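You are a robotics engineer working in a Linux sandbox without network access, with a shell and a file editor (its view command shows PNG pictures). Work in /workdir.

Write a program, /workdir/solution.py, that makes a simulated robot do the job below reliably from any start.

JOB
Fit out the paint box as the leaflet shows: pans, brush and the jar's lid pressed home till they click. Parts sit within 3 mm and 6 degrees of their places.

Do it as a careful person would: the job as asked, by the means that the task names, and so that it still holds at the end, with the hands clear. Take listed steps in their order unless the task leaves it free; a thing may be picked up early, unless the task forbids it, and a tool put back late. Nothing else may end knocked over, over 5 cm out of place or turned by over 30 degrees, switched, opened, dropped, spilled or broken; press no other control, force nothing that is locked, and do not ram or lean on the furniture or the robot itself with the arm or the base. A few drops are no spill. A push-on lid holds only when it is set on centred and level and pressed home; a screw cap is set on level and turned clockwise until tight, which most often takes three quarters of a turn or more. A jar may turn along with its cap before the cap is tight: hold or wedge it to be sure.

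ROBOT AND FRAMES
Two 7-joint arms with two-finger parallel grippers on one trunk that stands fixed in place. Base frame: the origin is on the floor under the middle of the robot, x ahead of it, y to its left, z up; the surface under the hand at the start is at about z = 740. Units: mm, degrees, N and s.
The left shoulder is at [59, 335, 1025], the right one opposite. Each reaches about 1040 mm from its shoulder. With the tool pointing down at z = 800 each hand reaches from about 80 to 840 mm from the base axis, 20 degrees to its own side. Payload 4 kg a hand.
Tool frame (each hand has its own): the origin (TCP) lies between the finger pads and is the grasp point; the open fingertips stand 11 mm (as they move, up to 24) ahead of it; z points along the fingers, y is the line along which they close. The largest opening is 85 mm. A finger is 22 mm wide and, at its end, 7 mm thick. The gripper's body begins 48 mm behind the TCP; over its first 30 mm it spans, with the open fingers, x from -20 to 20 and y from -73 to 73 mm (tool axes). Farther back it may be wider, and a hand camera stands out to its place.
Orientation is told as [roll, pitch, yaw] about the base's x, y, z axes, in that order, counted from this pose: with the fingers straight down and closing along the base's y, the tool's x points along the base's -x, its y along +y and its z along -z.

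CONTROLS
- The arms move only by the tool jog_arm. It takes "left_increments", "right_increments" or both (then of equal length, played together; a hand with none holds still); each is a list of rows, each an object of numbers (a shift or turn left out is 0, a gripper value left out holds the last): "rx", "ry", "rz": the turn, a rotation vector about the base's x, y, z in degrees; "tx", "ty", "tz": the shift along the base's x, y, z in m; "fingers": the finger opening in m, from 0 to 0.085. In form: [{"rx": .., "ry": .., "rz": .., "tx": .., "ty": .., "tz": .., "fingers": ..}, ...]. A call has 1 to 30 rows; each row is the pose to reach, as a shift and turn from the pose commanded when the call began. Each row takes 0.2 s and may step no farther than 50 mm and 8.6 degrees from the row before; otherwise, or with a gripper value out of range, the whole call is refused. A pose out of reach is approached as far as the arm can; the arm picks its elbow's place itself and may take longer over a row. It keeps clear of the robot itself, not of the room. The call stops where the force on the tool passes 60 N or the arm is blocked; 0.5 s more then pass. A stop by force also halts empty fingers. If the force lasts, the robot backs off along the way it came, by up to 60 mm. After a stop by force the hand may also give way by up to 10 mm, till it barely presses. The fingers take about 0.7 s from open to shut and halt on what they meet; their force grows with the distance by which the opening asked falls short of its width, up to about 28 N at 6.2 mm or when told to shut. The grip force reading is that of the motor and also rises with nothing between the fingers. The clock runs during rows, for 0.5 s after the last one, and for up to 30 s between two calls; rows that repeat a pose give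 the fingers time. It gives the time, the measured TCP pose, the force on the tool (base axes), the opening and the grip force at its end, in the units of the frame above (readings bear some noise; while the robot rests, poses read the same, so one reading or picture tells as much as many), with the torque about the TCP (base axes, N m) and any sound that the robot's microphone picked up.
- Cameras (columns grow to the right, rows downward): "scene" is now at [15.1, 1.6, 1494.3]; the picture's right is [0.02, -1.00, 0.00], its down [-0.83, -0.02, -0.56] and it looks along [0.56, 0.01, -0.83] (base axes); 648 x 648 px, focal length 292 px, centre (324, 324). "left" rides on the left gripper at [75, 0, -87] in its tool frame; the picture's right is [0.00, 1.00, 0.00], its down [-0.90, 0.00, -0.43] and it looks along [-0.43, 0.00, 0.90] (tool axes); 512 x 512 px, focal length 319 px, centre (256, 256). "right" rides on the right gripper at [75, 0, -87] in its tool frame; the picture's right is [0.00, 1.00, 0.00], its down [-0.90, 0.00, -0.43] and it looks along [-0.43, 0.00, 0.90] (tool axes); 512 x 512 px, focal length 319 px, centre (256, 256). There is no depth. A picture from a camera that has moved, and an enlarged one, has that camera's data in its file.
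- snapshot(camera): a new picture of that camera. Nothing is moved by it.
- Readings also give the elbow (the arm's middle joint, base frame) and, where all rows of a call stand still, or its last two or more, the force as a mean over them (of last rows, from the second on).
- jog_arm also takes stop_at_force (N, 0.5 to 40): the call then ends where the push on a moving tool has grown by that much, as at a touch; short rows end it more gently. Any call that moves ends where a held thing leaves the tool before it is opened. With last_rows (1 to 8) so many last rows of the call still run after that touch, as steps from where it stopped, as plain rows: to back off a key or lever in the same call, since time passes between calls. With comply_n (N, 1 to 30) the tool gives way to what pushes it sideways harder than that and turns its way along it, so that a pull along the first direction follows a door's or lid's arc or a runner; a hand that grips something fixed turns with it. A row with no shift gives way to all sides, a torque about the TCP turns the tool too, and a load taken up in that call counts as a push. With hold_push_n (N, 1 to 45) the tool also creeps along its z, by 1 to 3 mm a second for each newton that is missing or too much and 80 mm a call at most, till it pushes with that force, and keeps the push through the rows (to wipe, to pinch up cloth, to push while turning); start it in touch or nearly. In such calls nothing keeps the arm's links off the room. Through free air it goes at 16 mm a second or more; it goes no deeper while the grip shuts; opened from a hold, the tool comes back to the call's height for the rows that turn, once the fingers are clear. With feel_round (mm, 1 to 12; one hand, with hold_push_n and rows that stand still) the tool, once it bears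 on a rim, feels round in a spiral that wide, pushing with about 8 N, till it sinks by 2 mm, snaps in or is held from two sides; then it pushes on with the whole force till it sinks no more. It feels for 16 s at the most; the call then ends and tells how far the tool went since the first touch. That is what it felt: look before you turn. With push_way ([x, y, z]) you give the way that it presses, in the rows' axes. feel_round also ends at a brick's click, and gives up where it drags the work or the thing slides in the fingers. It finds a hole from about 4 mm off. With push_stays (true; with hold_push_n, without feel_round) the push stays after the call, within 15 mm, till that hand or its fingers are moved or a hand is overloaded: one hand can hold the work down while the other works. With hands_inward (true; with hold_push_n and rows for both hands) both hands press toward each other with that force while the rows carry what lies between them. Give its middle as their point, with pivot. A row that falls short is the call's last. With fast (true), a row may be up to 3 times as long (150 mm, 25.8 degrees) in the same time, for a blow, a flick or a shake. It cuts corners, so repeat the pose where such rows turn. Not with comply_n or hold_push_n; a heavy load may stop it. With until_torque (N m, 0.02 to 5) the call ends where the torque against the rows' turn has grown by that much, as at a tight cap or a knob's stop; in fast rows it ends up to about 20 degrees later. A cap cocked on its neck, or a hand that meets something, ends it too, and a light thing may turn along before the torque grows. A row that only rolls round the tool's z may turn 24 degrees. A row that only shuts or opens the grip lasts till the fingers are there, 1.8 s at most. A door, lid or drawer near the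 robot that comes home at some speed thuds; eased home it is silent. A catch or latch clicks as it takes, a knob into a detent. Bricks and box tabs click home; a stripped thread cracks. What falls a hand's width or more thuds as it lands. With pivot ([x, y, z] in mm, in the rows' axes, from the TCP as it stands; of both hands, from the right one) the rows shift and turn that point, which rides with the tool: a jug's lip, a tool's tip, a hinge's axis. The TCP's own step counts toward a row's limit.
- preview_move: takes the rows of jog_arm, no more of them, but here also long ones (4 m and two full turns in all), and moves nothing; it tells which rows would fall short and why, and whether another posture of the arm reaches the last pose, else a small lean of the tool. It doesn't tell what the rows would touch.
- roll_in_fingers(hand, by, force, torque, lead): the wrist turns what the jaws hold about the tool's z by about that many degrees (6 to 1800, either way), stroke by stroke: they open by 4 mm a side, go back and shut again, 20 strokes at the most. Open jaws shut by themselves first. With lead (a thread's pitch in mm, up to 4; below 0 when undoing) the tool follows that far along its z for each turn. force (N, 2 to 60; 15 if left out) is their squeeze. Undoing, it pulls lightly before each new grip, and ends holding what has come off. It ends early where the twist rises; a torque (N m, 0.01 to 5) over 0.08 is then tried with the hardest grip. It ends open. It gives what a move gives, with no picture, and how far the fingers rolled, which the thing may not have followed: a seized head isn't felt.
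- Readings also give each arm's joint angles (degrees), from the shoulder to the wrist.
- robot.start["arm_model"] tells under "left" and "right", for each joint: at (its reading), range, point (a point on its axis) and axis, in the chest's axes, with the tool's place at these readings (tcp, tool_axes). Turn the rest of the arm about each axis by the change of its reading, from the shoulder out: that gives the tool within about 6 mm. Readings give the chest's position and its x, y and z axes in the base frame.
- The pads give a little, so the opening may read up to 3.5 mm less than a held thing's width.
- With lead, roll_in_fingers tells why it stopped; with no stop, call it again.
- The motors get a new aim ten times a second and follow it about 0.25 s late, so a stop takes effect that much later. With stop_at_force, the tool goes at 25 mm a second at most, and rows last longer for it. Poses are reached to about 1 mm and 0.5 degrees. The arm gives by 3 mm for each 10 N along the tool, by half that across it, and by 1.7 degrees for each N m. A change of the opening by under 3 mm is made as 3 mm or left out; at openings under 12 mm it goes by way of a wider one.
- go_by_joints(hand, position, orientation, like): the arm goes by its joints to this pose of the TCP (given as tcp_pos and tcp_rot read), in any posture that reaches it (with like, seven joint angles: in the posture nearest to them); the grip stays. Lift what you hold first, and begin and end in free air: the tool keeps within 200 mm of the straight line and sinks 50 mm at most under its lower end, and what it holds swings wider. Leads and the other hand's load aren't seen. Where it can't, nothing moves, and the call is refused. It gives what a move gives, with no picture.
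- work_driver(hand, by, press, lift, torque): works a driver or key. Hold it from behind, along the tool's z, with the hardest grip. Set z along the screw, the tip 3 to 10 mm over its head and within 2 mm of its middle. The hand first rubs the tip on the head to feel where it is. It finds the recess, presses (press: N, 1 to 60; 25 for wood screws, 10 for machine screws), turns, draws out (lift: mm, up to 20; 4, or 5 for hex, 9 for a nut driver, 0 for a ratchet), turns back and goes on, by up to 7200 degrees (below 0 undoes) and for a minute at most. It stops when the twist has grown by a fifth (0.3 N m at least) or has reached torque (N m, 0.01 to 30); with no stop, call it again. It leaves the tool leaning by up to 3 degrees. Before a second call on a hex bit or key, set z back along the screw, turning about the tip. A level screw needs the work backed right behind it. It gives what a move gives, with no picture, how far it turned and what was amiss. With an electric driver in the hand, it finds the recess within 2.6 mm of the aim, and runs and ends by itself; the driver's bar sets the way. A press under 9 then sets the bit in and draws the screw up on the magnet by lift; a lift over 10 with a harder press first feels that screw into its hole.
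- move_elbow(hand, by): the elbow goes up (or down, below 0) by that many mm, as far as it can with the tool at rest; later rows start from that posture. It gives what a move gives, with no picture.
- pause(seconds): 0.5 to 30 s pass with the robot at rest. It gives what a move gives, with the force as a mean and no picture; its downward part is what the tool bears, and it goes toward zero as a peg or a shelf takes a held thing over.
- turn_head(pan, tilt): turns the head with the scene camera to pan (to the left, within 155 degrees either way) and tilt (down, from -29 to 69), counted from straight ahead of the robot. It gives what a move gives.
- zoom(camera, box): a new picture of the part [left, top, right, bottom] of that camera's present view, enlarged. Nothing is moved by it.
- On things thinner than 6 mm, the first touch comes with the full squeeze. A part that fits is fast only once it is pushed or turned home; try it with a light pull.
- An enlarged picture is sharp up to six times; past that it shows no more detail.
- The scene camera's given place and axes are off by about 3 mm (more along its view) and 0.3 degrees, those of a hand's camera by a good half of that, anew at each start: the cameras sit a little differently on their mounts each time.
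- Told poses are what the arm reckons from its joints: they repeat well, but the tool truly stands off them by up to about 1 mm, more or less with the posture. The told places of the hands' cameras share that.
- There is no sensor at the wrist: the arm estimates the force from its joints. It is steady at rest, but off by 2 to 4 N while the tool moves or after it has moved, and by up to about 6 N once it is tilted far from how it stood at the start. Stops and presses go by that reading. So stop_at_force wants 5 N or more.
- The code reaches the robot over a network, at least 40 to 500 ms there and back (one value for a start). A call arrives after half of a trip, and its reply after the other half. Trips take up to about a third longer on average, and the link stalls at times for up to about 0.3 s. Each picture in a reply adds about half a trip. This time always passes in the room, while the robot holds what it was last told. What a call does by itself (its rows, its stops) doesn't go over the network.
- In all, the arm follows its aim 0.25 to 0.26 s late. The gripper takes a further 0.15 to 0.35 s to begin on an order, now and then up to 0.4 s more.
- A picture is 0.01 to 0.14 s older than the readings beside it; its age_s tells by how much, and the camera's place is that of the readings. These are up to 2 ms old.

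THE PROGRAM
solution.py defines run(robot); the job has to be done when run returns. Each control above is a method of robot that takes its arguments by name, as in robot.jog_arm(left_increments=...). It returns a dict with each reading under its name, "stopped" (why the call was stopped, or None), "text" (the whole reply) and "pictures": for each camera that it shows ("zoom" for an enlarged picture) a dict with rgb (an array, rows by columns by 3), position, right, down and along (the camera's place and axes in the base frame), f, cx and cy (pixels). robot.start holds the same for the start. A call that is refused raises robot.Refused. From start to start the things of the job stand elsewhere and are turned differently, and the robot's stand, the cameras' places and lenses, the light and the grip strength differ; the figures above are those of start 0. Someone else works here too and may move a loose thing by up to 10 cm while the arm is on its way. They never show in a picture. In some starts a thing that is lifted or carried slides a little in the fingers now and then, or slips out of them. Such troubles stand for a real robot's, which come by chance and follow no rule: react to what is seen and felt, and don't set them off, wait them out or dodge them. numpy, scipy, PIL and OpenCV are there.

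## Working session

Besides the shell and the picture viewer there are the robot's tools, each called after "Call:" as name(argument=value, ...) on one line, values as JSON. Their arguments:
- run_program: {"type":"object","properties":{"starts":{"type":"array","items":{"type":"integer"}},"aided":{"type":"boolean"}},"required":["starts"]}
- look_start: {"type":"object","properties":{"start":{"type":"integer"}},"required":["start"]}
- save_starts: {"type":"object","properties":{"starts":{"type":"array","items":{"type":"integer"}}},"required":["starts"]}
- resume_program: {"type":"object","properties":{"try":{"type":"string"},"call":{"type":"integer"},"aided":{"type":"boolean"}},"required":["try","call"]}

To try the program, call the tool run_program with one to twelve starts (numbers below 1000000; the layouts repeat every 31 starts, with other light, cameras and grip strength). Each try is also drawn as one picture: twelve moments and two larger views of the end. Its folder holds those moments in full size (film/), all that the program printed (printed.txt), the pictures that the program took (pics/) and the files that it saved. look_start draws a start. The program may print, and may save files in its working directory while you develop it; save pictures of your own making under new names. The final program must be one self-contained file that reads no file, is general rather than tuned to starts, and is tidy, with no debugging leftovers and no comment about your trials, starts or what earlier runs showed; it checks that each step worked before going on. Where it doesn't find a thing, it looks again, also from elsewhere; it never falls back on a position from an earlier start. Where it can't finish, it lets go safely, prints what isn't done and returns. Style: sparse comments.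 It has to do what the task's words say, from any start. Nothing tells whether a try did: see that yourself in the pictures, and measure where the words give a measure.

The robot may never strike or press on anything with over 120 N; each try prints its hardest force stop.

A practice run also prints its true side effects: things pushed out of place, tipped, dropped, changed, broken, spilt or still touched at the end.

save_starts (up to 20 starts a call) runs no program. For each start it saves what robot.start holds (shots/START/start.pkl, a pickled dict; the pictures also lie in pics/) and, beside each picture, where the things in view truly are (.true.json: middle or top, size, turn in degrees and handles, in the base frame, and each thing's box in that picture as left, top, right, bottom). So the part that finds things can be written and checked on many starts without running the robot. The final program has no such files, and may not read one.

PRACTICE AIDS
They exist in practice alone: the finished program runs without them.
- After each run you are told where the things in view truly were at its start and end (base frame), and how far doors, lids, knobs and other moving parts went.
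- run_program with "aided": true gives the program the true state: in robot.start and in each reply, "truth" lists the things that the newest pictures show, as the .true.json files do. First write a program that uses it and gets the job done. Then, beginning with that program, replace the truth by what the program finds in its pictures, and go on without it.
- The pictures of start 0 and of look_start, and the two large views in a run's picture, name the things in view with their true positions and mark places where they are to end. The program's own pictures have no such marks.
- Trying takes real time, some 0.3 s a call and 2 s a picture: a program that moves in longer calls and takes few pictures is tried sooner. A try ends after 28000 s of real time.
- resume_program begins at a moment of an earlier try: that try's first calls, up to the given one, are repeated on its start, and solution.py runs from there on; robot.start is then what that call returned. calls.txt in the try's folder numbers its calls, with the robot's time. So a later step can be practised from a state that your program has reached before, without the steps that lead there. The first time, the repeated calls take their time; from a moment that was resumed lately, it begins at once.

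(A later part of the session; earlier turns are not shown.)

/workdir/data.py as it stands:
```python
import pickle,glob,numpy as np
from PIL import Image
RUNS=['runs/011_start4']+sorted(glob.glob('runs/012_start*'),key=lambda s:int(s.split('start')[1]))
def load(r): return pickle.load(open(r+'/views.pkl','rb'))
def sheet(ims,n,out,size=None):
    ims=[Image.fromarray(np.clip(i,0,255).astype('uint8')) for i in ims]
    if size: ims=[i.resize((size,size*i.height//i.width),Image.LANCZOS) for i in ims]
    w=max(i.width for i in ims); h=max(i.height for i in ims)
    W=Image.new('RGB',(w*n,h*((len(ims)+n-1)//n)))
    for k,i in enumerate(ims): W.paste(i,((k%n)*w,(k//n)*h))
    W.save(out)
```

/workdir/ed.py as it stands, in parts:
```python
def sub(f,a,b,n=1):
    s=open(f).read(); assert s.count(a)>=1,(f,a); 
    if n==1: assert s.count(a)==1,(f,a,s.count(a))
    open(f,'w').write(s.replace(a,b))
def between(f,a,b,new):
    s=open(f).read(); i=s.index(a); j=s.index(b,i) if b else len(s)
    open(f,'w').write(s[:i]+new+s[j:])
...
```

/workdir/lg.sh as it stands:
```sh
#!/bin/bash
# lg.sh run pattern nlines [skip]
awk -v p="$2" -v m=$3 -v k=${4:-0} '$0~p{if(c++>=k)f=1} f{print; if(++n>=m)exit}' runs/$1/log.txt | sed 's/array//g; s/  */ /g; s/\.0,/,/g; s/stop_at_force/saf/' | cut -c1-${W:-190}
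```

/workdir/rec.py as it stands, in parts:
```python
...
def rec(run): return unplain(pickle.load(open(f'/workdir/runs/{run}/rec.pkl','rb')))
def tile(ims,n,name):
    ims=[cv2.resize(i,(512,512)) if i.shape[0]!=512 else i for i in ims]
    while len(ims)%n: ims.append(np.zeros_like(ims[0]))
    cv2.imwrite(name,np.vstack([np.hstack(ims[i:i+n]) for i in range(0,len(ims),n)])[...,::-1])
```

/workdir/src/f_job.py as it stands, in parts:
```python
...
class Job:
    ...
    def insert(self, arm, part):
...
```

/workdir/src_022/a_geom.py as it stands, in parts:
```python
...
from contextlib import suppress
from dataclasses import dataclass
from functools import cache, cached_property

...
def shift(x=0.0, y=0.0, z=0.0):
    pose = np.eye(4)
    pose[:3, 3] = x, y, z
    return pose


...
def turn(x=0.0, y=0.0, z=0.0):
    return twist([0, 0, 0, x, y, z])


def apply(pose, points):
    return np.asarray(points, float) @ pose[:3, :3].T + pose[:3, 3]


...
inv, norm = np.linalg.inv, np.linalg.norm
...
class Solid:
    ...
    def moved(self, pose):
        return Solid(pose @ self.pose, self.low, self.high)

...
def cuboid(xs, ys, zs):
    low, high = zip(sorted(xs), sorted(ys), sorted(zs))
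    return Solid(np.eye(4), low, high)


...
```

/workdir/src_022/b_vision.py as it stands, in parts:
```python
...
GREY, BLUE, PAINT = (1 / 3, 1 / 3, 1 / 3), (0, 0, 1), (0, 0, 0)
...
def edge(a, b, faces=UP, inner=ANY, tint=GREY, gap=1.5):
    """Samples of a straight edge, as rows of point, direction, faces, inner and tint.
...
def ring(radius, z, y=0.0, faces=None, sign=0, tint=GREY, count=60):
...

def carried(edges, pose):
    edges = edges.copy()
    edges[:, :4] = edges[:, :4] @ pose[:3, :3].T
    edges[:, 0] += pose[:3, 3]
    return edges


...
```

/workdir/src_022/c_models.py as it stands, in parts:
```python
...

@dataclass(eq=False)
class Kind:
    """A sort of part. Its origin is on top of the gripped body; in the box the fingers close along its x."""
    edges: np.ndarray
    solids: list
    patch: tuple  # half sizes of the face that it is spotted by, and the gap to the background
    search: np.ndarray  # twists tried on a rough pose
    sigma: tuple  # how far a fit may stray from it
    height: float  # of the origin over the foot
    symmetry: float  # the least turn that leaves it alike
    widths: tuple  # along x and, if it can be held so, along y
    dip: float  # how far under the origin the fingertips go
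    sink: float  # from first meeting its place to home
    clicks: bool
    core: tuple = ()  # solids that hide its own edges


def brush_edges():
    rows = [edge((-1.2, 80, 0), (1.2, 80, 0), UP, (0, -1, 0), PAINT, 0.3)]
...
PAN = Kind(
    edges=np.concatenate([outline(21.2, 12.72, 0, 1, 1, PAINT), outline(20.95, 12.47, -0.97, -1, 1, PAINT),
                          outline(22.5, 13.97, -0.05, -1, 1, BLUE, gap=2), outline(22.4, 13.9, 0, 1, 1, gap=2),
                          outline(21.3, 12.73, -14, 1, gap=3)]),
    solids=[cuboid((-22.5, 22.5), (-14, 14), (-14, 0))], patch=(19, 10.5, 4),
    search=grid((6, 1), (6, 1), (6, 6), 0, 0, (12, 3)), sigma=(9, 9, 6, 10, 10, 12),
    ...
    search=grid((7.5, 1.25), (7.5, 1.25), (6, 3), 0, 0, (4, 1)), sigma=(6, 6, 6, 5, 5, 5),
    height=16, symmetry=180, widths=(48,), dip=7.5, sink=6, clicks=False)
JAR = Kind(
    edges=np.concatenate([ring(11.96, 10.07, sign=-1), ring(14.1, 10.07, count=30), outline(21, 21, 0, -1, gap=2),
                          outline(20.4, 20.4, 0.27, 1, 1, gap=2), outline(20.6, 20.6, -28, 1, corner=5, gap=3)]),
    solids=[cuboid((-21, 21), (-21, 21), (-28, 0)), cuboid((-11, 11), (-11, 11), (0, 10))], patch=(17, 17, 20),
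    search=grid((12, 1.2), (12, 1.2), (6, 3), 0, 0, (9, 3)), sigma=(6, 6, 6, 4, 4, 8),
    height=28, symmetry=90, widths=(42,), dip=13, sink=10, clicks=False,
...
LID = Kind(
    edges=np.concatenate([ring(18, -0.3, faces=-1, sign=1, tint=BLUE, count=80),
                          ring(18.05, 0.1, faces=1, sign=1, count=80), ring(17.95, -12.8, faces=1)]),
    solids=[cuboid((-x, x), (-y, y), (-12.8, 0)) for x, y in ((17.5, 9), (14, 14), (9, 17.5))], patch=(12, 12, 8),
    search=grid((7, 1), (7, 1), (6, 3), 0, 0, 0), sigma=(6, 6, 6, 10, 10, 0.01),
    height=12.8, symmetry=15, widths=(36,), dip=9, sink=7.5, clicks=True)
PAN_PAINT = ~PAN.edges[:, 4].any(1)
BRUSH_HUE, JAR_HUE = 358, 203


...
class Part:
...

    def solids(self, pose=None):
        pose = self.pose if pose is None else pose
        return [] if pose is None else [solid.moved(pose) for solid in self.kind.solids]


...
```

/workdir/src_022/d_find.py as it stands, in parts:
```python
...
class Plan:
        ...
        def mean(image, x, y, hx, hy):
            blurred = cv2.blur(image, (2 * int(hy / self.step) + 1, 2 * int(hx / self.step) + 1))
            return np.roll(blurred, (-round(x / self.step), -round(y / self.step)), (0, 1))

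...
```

```bash
cd /workdir; W=150 ./lg.sh 023_start114 "take \\\\['pan 4" 34; ls runs/023_start114/pics | grep png | sed -n 36,60p | tr '\n' ' '; cat mont.py | head -20
```

```text
take ['pan 4', '']
 #87 t189 l n1 [786.2, 354.2, 813.6] [1.7, 9.1, 169.1] F [1.4, 1.1, 0.3] op 44.1 
 #88 t192 l n9 {'saf': 10} [791.2, 353.5, 778.4] [1.7, 9.1, 169.1] F [1.1, 0.4, -0.5] op 44.1 
 #89 t194 l n1 [791.2, 353.4, 779.2] [1.7, 9.1, 169.1] F [1.4, 0.5, -0.2] op 28.1 
set_down ['left', '']
 #90 t198 l n22 [678.8, 206.4, 819.2] [3.4, 1.5, 98.7] F [1.7, 0.8, 0.9] op 0.0 the held thing left the 
 set_down !! the part slipped out of the fingers
recover []
 #91 t199 l n2 [681.1, 209, 863.2] [3.4, 1.5, 98.8] F [2, 0.5, 0.8] op 0.0 
approach ['pan 4']
 #92 t203 l n14 [677.3, 206.8, 929.6] [0.1, -0.2, -172.1] F [1.5, 0.8, 0.6] op 0.0 
 #93 snapshot {'camera': 'left'} 
 find_part !! pan 4 isn't seen
 #94 t208 l n19 [677.6, 209.4, 1019.1] [-0.4, 0.2, 60.1] F [1.5, 0.4, 0.1] op 0.0 
 #95 snapshot {'camera': 'left'} 
 find_part !! pan 4 isn't seen
survey []
 #96 t213 l n12 [419.2, 499.2, 949.8] [-0.1, 0, 90.2] F [2, 1.2, -0.3] op 85.3 
 #97 zoom {'camera': 'scene', 'box': [304, 239, 503, 438]} 
 #98 zoom {'camera': 'scene', 'box': [142, 239, 342, 439]} 
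 find_part !! pan 4 isn't seen
 find_part !! pan 4 isn't seen
 find_part !! pan 5 isn't seen
 find_part pan 5 [505.56 234.48 758.99 -0.1 -0.08 31.08] s0.52 1.5s
 find_part !! pan 6 isn't seen
 find_part pan 6 [487.11 454.95 758.95 -0.55 0.04 18.14] s0.55 2.3s
 find_part !! pan 7 isn't seen
 find_part pan 7 [772.33 438.85 759.05 -0.26 -0.24 145.04] s0.59 1.8s
 find_part !! pan 8 isn't seen
 find_part pan 8 [544.18 368.12 758.97 -0.08 0.06 -5.91] s0.47 1.9s
 find_part brush [ 543.68 -201.41 755.17 -0.27 -0.01 -0.23] s0.28 3.0s
 find_part !! brush isn't seen
 find_part mixing dish [ 804.19 -249.64 761.31 0.01 0.3 167.4 ] s0.19 2.7s
 find_part !! mixing dish isn't seen
115_left.png 117_left.png 119_zoom.png 120_zoom.png 123_left.png 125_left.png 127_left.png 129_left.png 132_left.png 134_left.png 137_right.png 139_right.png 142_right.png 144_right.png 146_right.png 148_right.png 150_zoom.png 151_zoom.png 155_left.png 157_left.png 159_left.png 161_left.png 163_left.png 165_left.png 169_right.png import sys
from PIL import Image
out=sys.argv[1]; n=int(sys.argv[2]); fs=sys.argv[3:]
ims=[Image.open(f).convert('RGB') for f in fs]
w=max(i.width for i in ims); h=max(i.height for i in ims)
W=Image.new('RGB',(w*n,h*((len(ims)+n-1)//n)))
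for k,i in enumerate(ims): W.paste(i,((k%n)*w,(k//n)*h))
W.save(out)
```

```bash
cd /workdir; p=runs/023_start114/pics; python3 mont.py v/m.png 2 $p/093_left.png $p/095_left.png $p/098_zoom.png $p/127_left.png
```

```text
Traceback (most recent call last):
  File "/workdir/mont.py", line 4, in <module>
    ims=[Image.open(f).convert('RGB') for f in fs]
         ~~~~~~~~~~^^^
FileNotFoundError: [Errno 2] No such file or directory: 'runs/023_start114/pics/093_left.png'
```

View /workdir/v/m.png

```text
The path /workdir/v/m.png does not exist. Please provide a valid path.
```

```bash
cd /workdir; p=runs/023_start114/pics; ls $p | grep png | tr '\n' ' '
```

```text
000_left.png 000_right.png 000_scene.png 005_scene.png 006_zoom.png 007_zoom.png 010_left.png 013_left.png 017_right.png 020_right.png 023_zoom.png 024_zoom.png 027_left.png 029_zoom.png 039_left.png 041_zoom.png 049_left.png 050_zoom.png 058_left.png 059_zoom.png 061_left.png 064_zoom.png 070_left.png 071_zoom.png 078_left.png 079_zoom.png 081_left.png 084_zoom.png 090_left.png 091_zoom.png 098_left.png 099_zoom.png 101_left.png 104_zoom.png 106_zoom.png 115_left.png 117_left.png 119_zoom.png 120_zoom.png 123_left.png 125_left.png 127_left.png 129_left.png 132_left.png 134_left.png 137_right.png 139_right.png 142_right.png 144_right.png 146_right.png 148_right.png 150_zoom.png 151_zoom.png 155_left.png 157_left.png 159_left.png 161_left.png 163_left.png 165_left.png 169_right.png 171_right.png 173_right.png 175_right.png 177_right.png 180_right.png 182_zoom.png 183_zoom.png 186_left.png 188_left.png 190_left.png 192_left.png 194_left.png 196_left.png 200_right.png 202_right.png 204_right.png 206_right.png 208_right.png 210_right.png 213_zoom.png 214_zoom.png 217_left.png 219_left.png 221_left.png 223_left.png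 225_left.png 227_left.png 230_right.png 233_right.png 235_right.png 237_right.png 239_right.png 241_right.png 243_zoom.png 244_zoom.png 247_left.png 249_left.png 251_left.png 253_left.png 255_left.png 257_left.png 260_right.png 263_right.png 265_right.png 267_right.png 269_right.png 271_right.png 273_zoom.png 274_zoom.png 275_zoom.png 278_left.png 280_left.png 282_left.png 284_left.png 286_left.png 288_left.png 291_right.png 293_right.png 296_right.png 298_right.png 300_right.png 302_right.png 304_zoom.png 305_zoom.png 308_left.png 310_left.png 312_left.png 314_left.png 316_left.png 318_left.png 321_right.png 323_right.png 325_right.png 328_right.png 330_right.png 332_right.png 334_zoom.png 335_zoom.png 337_left.png 340_left.png 342_left.png 344_left.png 346_left.png 348_left.png 351_right.png 353_right.png 355_right.png 357_right.png 359_right.png 361_right.png 364_zoom.png 365_zoom.png 367_left.png 369_left.png 371_left.png 373_left.png 376_left.png 378_left.png 381_right.png 383_right.png 385_right.png 387_right.png 389_right.png 391_right.png 393_zoom.png 394_zoom.png 397_left.png 399_left.png 401_left.png 403_left.png 405_left.png 407_left.png 410_right.png 412_right.png 414_right.png 416_right.png 418_right.png 420_right.png 422_zoom.png 423_zoom.png 426_left.png 428_left.png 430_left.png 432_left.png 434_left.png 436_left.png 439_right.png 441_right.png 443_right.png 445_right.png 447_right.png 449_right.png 451_zoom.png 452_zoom.png 453_zoom.png 456_left.png 458_left.png 460_left.png 462_left.png 464_left.png 466_left.png 469_right.png 471_right.png 473_right.png 475_right.png 477_right.png 479_right.png 481_zoom.png 482_zoom.png 485_left.png 487_left.png 489_left.png 491_left.png 493_left.png 495_left.png 498_right.png 500_right.png 502_right.png 504_right.png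 506_right.png 508_right.png 510_zoom.png 511_zoom.png 514_left.png 516_left.png 518_left.png 520_left.png 522_left.png 524_left.png 527_right.png 529_right.png 531_right.png 533_right.png 535_right.png 537_right.png 539_zoom.png 540_zoom.png 543_left.png 545_left.png 547_left.png 549_left.png 551_left.png 553_left.png 556_right.png 558_right.png 560_right.png 562_right.png 564_right.png 566_right.png 568_zoom.png 569_zoom.png 572_left.png 574_left.png 576_left.png 578_left.png 580_left.png 582_left.png 585_right.png 587_right.png 589_right.png 591_right.png 593_right.png 595_right.png 597_zoom.png 598_zoom.png 601_left.png 603_left.png 605_left.png 607_left.png 609_left.png 611_left.png 614_right.png 616_right.png 618_right.png 620_right.png 622_right.png 624_right.png 
```

```bash
cd /workdir; p=runs/023_start114/pics; python3 mont.py v/m.png 2 $p/115_left.png $p/117_left.png $p/120_zoom.png $p/132_left.png; sed -n 88,96p runs/023_start114/calls.txt
```

```text
88 191.6 s jog_arm
89 193.7 s jog_arm
90 197.5 s jog_arm
91 199.4 s jog_arm
92 203.1 s jog_arm
93 203.4 s snapshot
94 208.4 s jog_arm
95 208.7 s snapshot
96 212.6 s jog_arm
```

View /workdir/v/m.png

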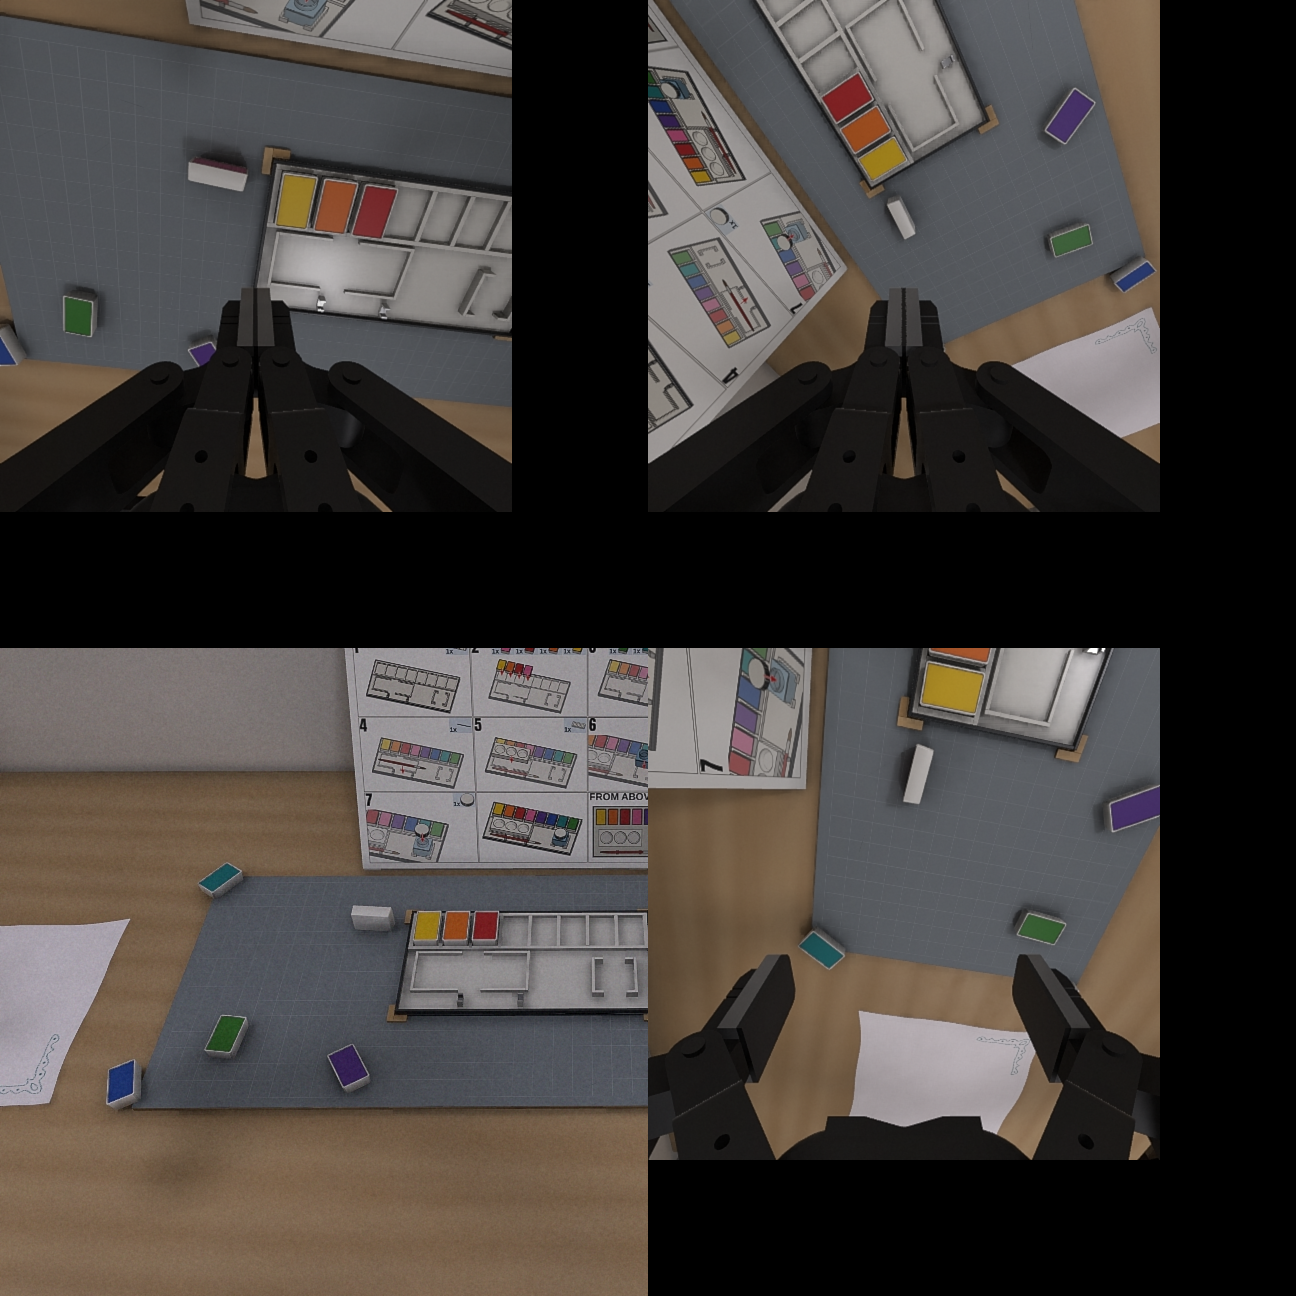

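```bash
cd /workdir; cat rec.py dev.py | head -70; python3 - <<'E'
import pickle, numpy as np
from PIL import Image
out=[]
for r,nm,k in (('021_start58','jar',2),('021_start75','lid',1),('021_start60','lid',1),('021_start38','lid',1)):
    R=pickle.load(open(f'runs/{r}/rec.pkl','rb'))
    S=[x for x in R if x[1]=='fit_closely' and x[2][1]['part']==nm]
    print(r,len(R),[x[0] for x in S])
E
```

```text
from dev import *
def unplain(x):
    if isinstance(x,dict) and 'view' in x:
        v=View.__new__(View);v.rgb=np.float32(x['rgb'])/0.8;v.told=x['told'];v.pose=x['pose'];v.eye=v.pose[:3,3];v.f=x['f'];v.centre=x['centre'];return v
    if isinstance(x,dict) and 'part' in x:
        p=[p for p in parts_in_order([0]*8) if p.name==x['part']][0];p.hue=x['hue'];return p
    if isinstance(x,dict) and 'solid' in x: return Solid(*x['solid'])
    if isinstance(x,list): return [unplain(y) for y in x]
    return x
def rec(run): return unplain(pickle.load(open(f'/workdir/runs/{run}/rec.pkl','rb')))
def tile(ims,n,name):
    ims=[cv2.resize(i,(512,512)) if i.shape[0]!=512 else i for i in ims]
    while len(ims)%n: ims.append(np.zeros_like(ims[0]))
    cv2.imwrite(name,np.vstack([np.hstack(ims[i:i+n]) for i in range(0,len(ims),n)])[...,::-1])
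import glob
def source(): return ''.join(open(f).read() for f in sorted(glob.glob('/workdir/src/[a-z]_*.py')))
exec(compile(source(),'sol','exec'),globals())
from data import *
np.set_printoptions(precision=2,suppress=True,linewidth=170)
def overlay(view,edges,pose,solids=(),blockers=(),im=None,col=(255,0,0)):
    if im is None: im=(np.clip(view.rgb/np.percentile(view.rgb,99.5),0,1)**.8*255).astype('uint8').copy()
    try: sc=EdgeScan(view,edges,pose,solids,blockers,1)
    except NotSeen: return im
    for u in sc.pixels: cv2.circle(im,tuple((u*16).astype(int)),12,col,-1,cv2.LINE_AA,4)
    return im
def told(p):
    T=shift(*p['tcp']);T[:3,:3]=Rotation.from_euler('xyz',p['rot'],degrees=True).as_matrix()@np.diag([-1.,1,-1]);return T
def tipz(w): return 11+57.15*(math.sqrt(1-(w/114.3-.0932)**2)-.7598)
def fingers(T,w):
    t=tipz(w);L=[cuboid((-24,24),(-75,75),(-120,-44))]
    for s in(-1,1): L+=[cuboid((-11,11),(s*w/2,s*(w/2+8)),(t-20,t)),cuboid((-14,14),(s*w/2,s*(w/2+16)),(t-40,t-20)),cuboid((-20,20),(s*(w/2-10),s*75),(-50,t-40))]
    return [x.moved(T) for x in L]
FITS=pickle.load(open('/workdir/boxfits.pkl','rb'))
def vw(r,p):
    h=p.get('hand','scene');f=FITS[r]
    if h not in f['white']: return None
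    return View(p,f['mount'].get(h,np.eye(4)),f['white'][h])
def hsv(c): return cv2.cvtColor(np.float32(c).reshape(1,1,3),cv2.COLOR_RGB2HSV)[0,0]
021_start58 150 [289, 301, 307, 342]
021_start75 121 [350, 357, 359, 376, 378, 396, 398, 416, 418, 435, 437]
021_start60 108 [289, 295, 297, 314, 316, 333, 335, 352, 354, 372, 374]
021_start38 99 [334, 341, 343, 349]
```

```bash
cd /workdir; export OMP_NUM_THREADS=1; python3 - <<'E'
from rec import *
ims=[]
for r,ns in (('021_start58',(301,307)),('021_start75',(357,376)),('021_start60',(295,)),('021_start38',(334,))):
    for x in rec(r):
        if x[1]=='fit_closely' and x[0] in ns:
            v=x[2][0]; ims.append((np.clip(v.rgb/np.percentile(v.rgb,99.5),0,1)**.8*255).astype('uint8'))
tile(ims[:6],3,'v/m.png')
E
```

```text
(no output)
```

View /workdir/v/m.png

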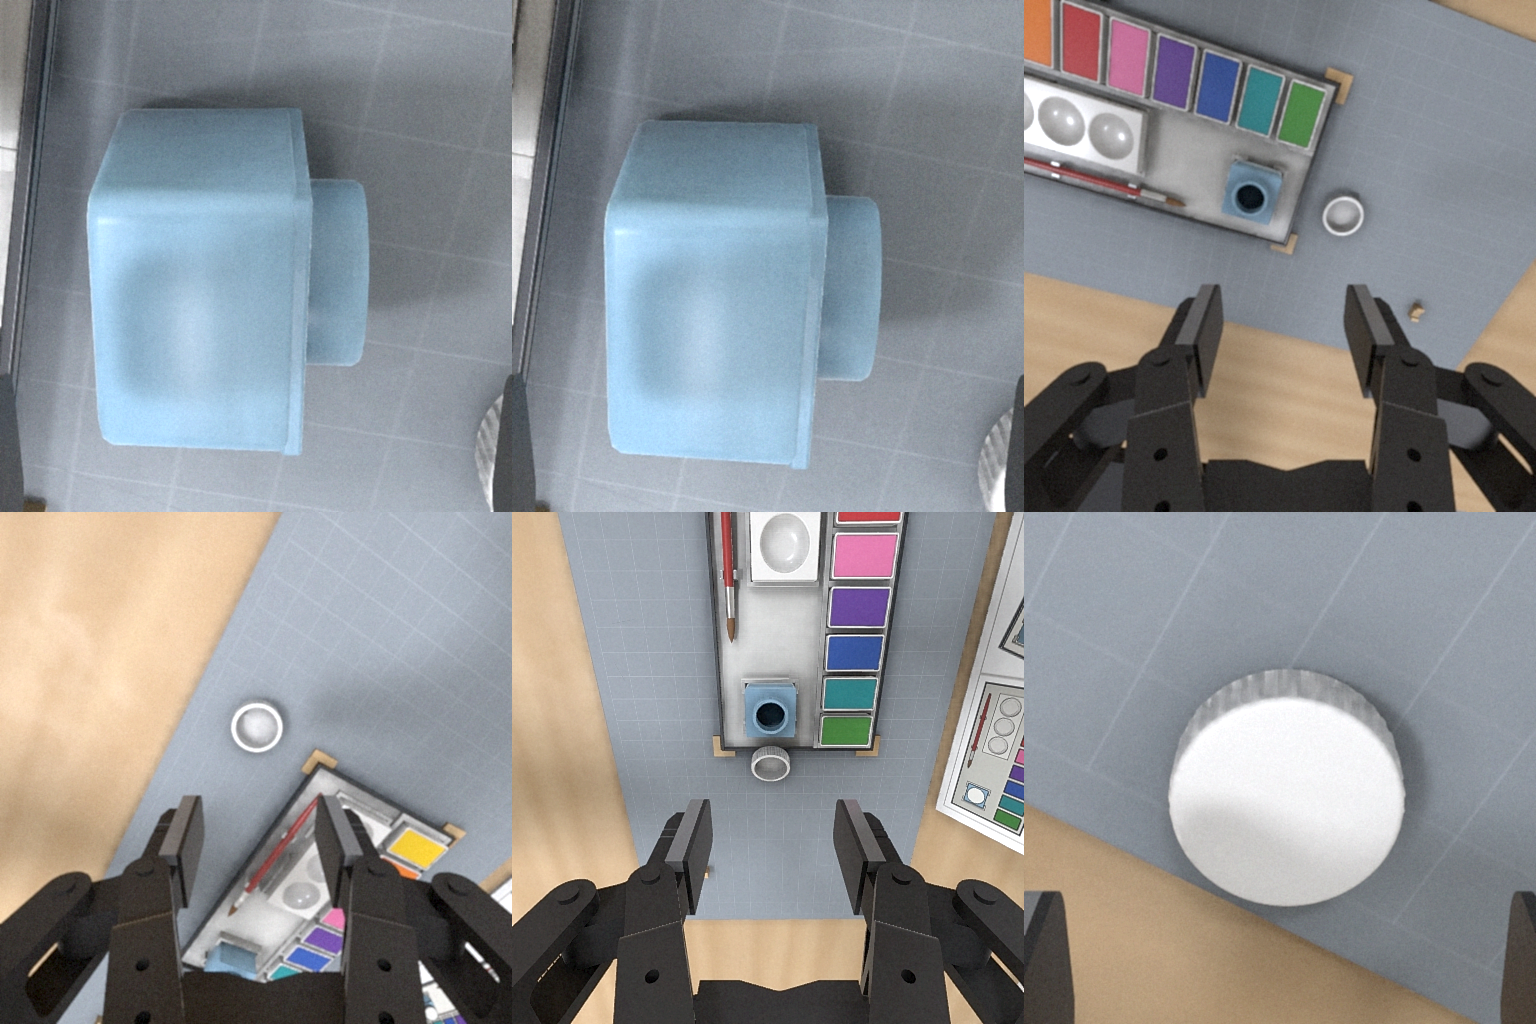

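```bash
cd /workdir; export OMP_NUM_THREADS=1; python3 - <<'E'
from ed import *
sub(A, "from dataclasses import dataclass\n", "from dataclasses import dataclass, replace\n")
sub(B, '''def carried(edges, pose):''', '''def block(pose, top, foot, height, tint):
    """The silhouette and the upper face of a block, with these half sizes at top and foot, that lies at a pose."""
    square = np.array([(1, 1), (-1, 1), (-1, -1), (1, -1)])
    corners = apply(pose, [np.insert(square * half, 2, z, axis=1) for half, z in ((top, 0), (foot, -height))])
    rows, centre = [], corners.mean((0, 1))
    for face in [*corners] + [corners[[0, 0, 1, 1], [i, i - 1, i - 1, i]] for i in range(4)]:
        back = centre - face.mean(0)
        for a, b in zip(face, np.roll(face, 1, 0)):
            inset, inner = 2 * (b - a) / norm(b - a), centre - (a + b) / 2
            seen = (-inner * (1, 1, 0), inner * (1, 1, 0), GREY) if back[2] < -3 else (back, inner, tint)
            rows.append(edge(a + inset, b - inset, *seen))
    return np.concatenate(rows)


def carried(edges, pose):''')
sub(C, '''    core: tuple = ()  # solids that hide its own edges
''', '''    core: tuple = ()  # solids that hide its own edges
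    white: bool = False  # as seen from above
    quarters: int = 0  # turns about its x that bring a part upright which has tipped over
''')
sub(C, "height=16, symmetry=180, widths=(48,), dip=7.5, sink=6, clicks=False)", "height=16, symmetry=180, widths=(48,), dip=7.5, sink=6, clicks=False, white=True)")
sub(C, '''height=12.8, symmetry=15, widths=(36,), dip=9, sink=7.5, clicks=True)
PAN_PAINT = ~PAN.edges[:, 4].any(1)
BRUSH_HUE, JAR_HUE = 358, 203
''', '''height=12.8, symmetry=15, widths=(36,), dip=9, sink=7.5, clicks=True, white=True)
PAN_PAINT = ~PAN.edges[:, 4].any(1)
BRUSH_HUE, JAR_HUE = 358, 203


def tipped_pan(rotation, hx, hy, height, quarters):
    core = cuboid((2 - hx, hx - 2), (2 - hy, hy - 2), (2 - height, -2))
    return replace(PAN, edges=block(shift(z=-height / 2) @ rotation @ shift(z=7), (22.5, 14), (21.3, 12.73), 14, BLUE),
                   solids=[cuboid((-hx, hx), (-hy, hy), (-height, 0))], core=(core,), patch=(hx - 3, hy - 2, 12),
                   height=height, symmetry=180 * (3 - quarters), widths=(2 * hx, 2 * hy), dip=min(height / 2, 12),
                   white=True, quarters=quarters)


def tipped_jar():
    pose = shift(z=-21) @ turn(x=-90) @ shift(z=14)
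    neck = [edge((14.1 * math.cos(a), 14.1 * math.sin(a), 1), (14.1 * math.cos(a), 14.1 * math.sin(a), 9), ...)] if 0 else []
    edges = [block(pose, (21, 21), (20.3, 20.3), 28, PAINT), carried(ring(14.1, 10, faces=1), pose)]
    return replace(JAR, edges=np.concatenate(edges), solids=[solid.moved(pose) for solid in JAR.solids],
                   core=[solid.moved(pose) for solid in JAR.core], height=42, symmetry=360, quarters=1)


# How each kind may lie after a fall; lying on a side, its top faces +y.
TIPPED = {
    PAN: [tipped_pan(turn(x=-90), 22.5, 7, 28, 1), tipped_pan(turn(x=180), 22.5, 14, 14, 2),
          tipped_pan(turn(x=-90) @ turn(z=90), 14, 7, 45, 1)],
    JAR: [tipped_jar()],
    LID: [replace(LID, edges=np.concatenate([LID.edges, ring(14.7, 0, sign=-1, count=120)]), quarters=2)]}
''')
between(C, "@dataclass(eq=False)\nclass Part:", "    def solids(self, pose=None):", '''@cache
def tinted(kind, hue):
    """A kind's edges, with those marked PAINT responding to a hue."""
    edges = kind.edges.copy()
    if hue is not None:
        colour = cv2.cvtColor(np.float32([[[hue, 1, 1]]]), cv2.COLOR_HSV2RGB)[0, 0]
        edges[~edges[:, 4].any(1), 4] = (colour - colour.mean()) / norm(colour - colour.mean())
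    return edges


@dataclass(eq=False)
class Part:
    name: str
    upright: Kind
    home: np.ndarray  # in the box's frame
    hue: float = None
    tipped: Kind = None
    pose: np.ndarray = None
    pressed: bool = False  # with the fingertips, since it was last held
    clicked: bool = False
    seated: bool = False

    @property
    def kind(self):
        return self.tipped or self.upright

    @property
    def edges(self):
        return tinted(self.kind, self.hue)

''')
E
cat ed.py; tail -32 src/c_models.py | head -12
```

```text
def sub(f,a,b,n=1):
    s=open(f).read(); assert s.count(a)>=1,(f,a); 
    if n==1: assert s.count(a)==1,(f,a,s.count(a))
    open(f,'w').write(s.replace(a,b))
def between(f,a,b,new):
    s=open(f).read(); i=s.index(a); j=s.index(b,i) if b else len(s)
    open(f,'w').write(s[:i]+new+s[j:])
A,B,C,D,E_,F=['src/'+x+'.py' for x in 'a_geom b_vision c_models d_find e_arm f_job'.split()]
@dataclass(eq=False)
class Part:
    name: str
    upright: Kind
    home: np.ndarray  # in the box's frame
    hue: float = None
    tipped: Kind = None
    pose: np.ndarray = None
    pressed: bool = False  # with the fingertips, since it was last held
    clicked: bool = False
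    seated: bool = False
```

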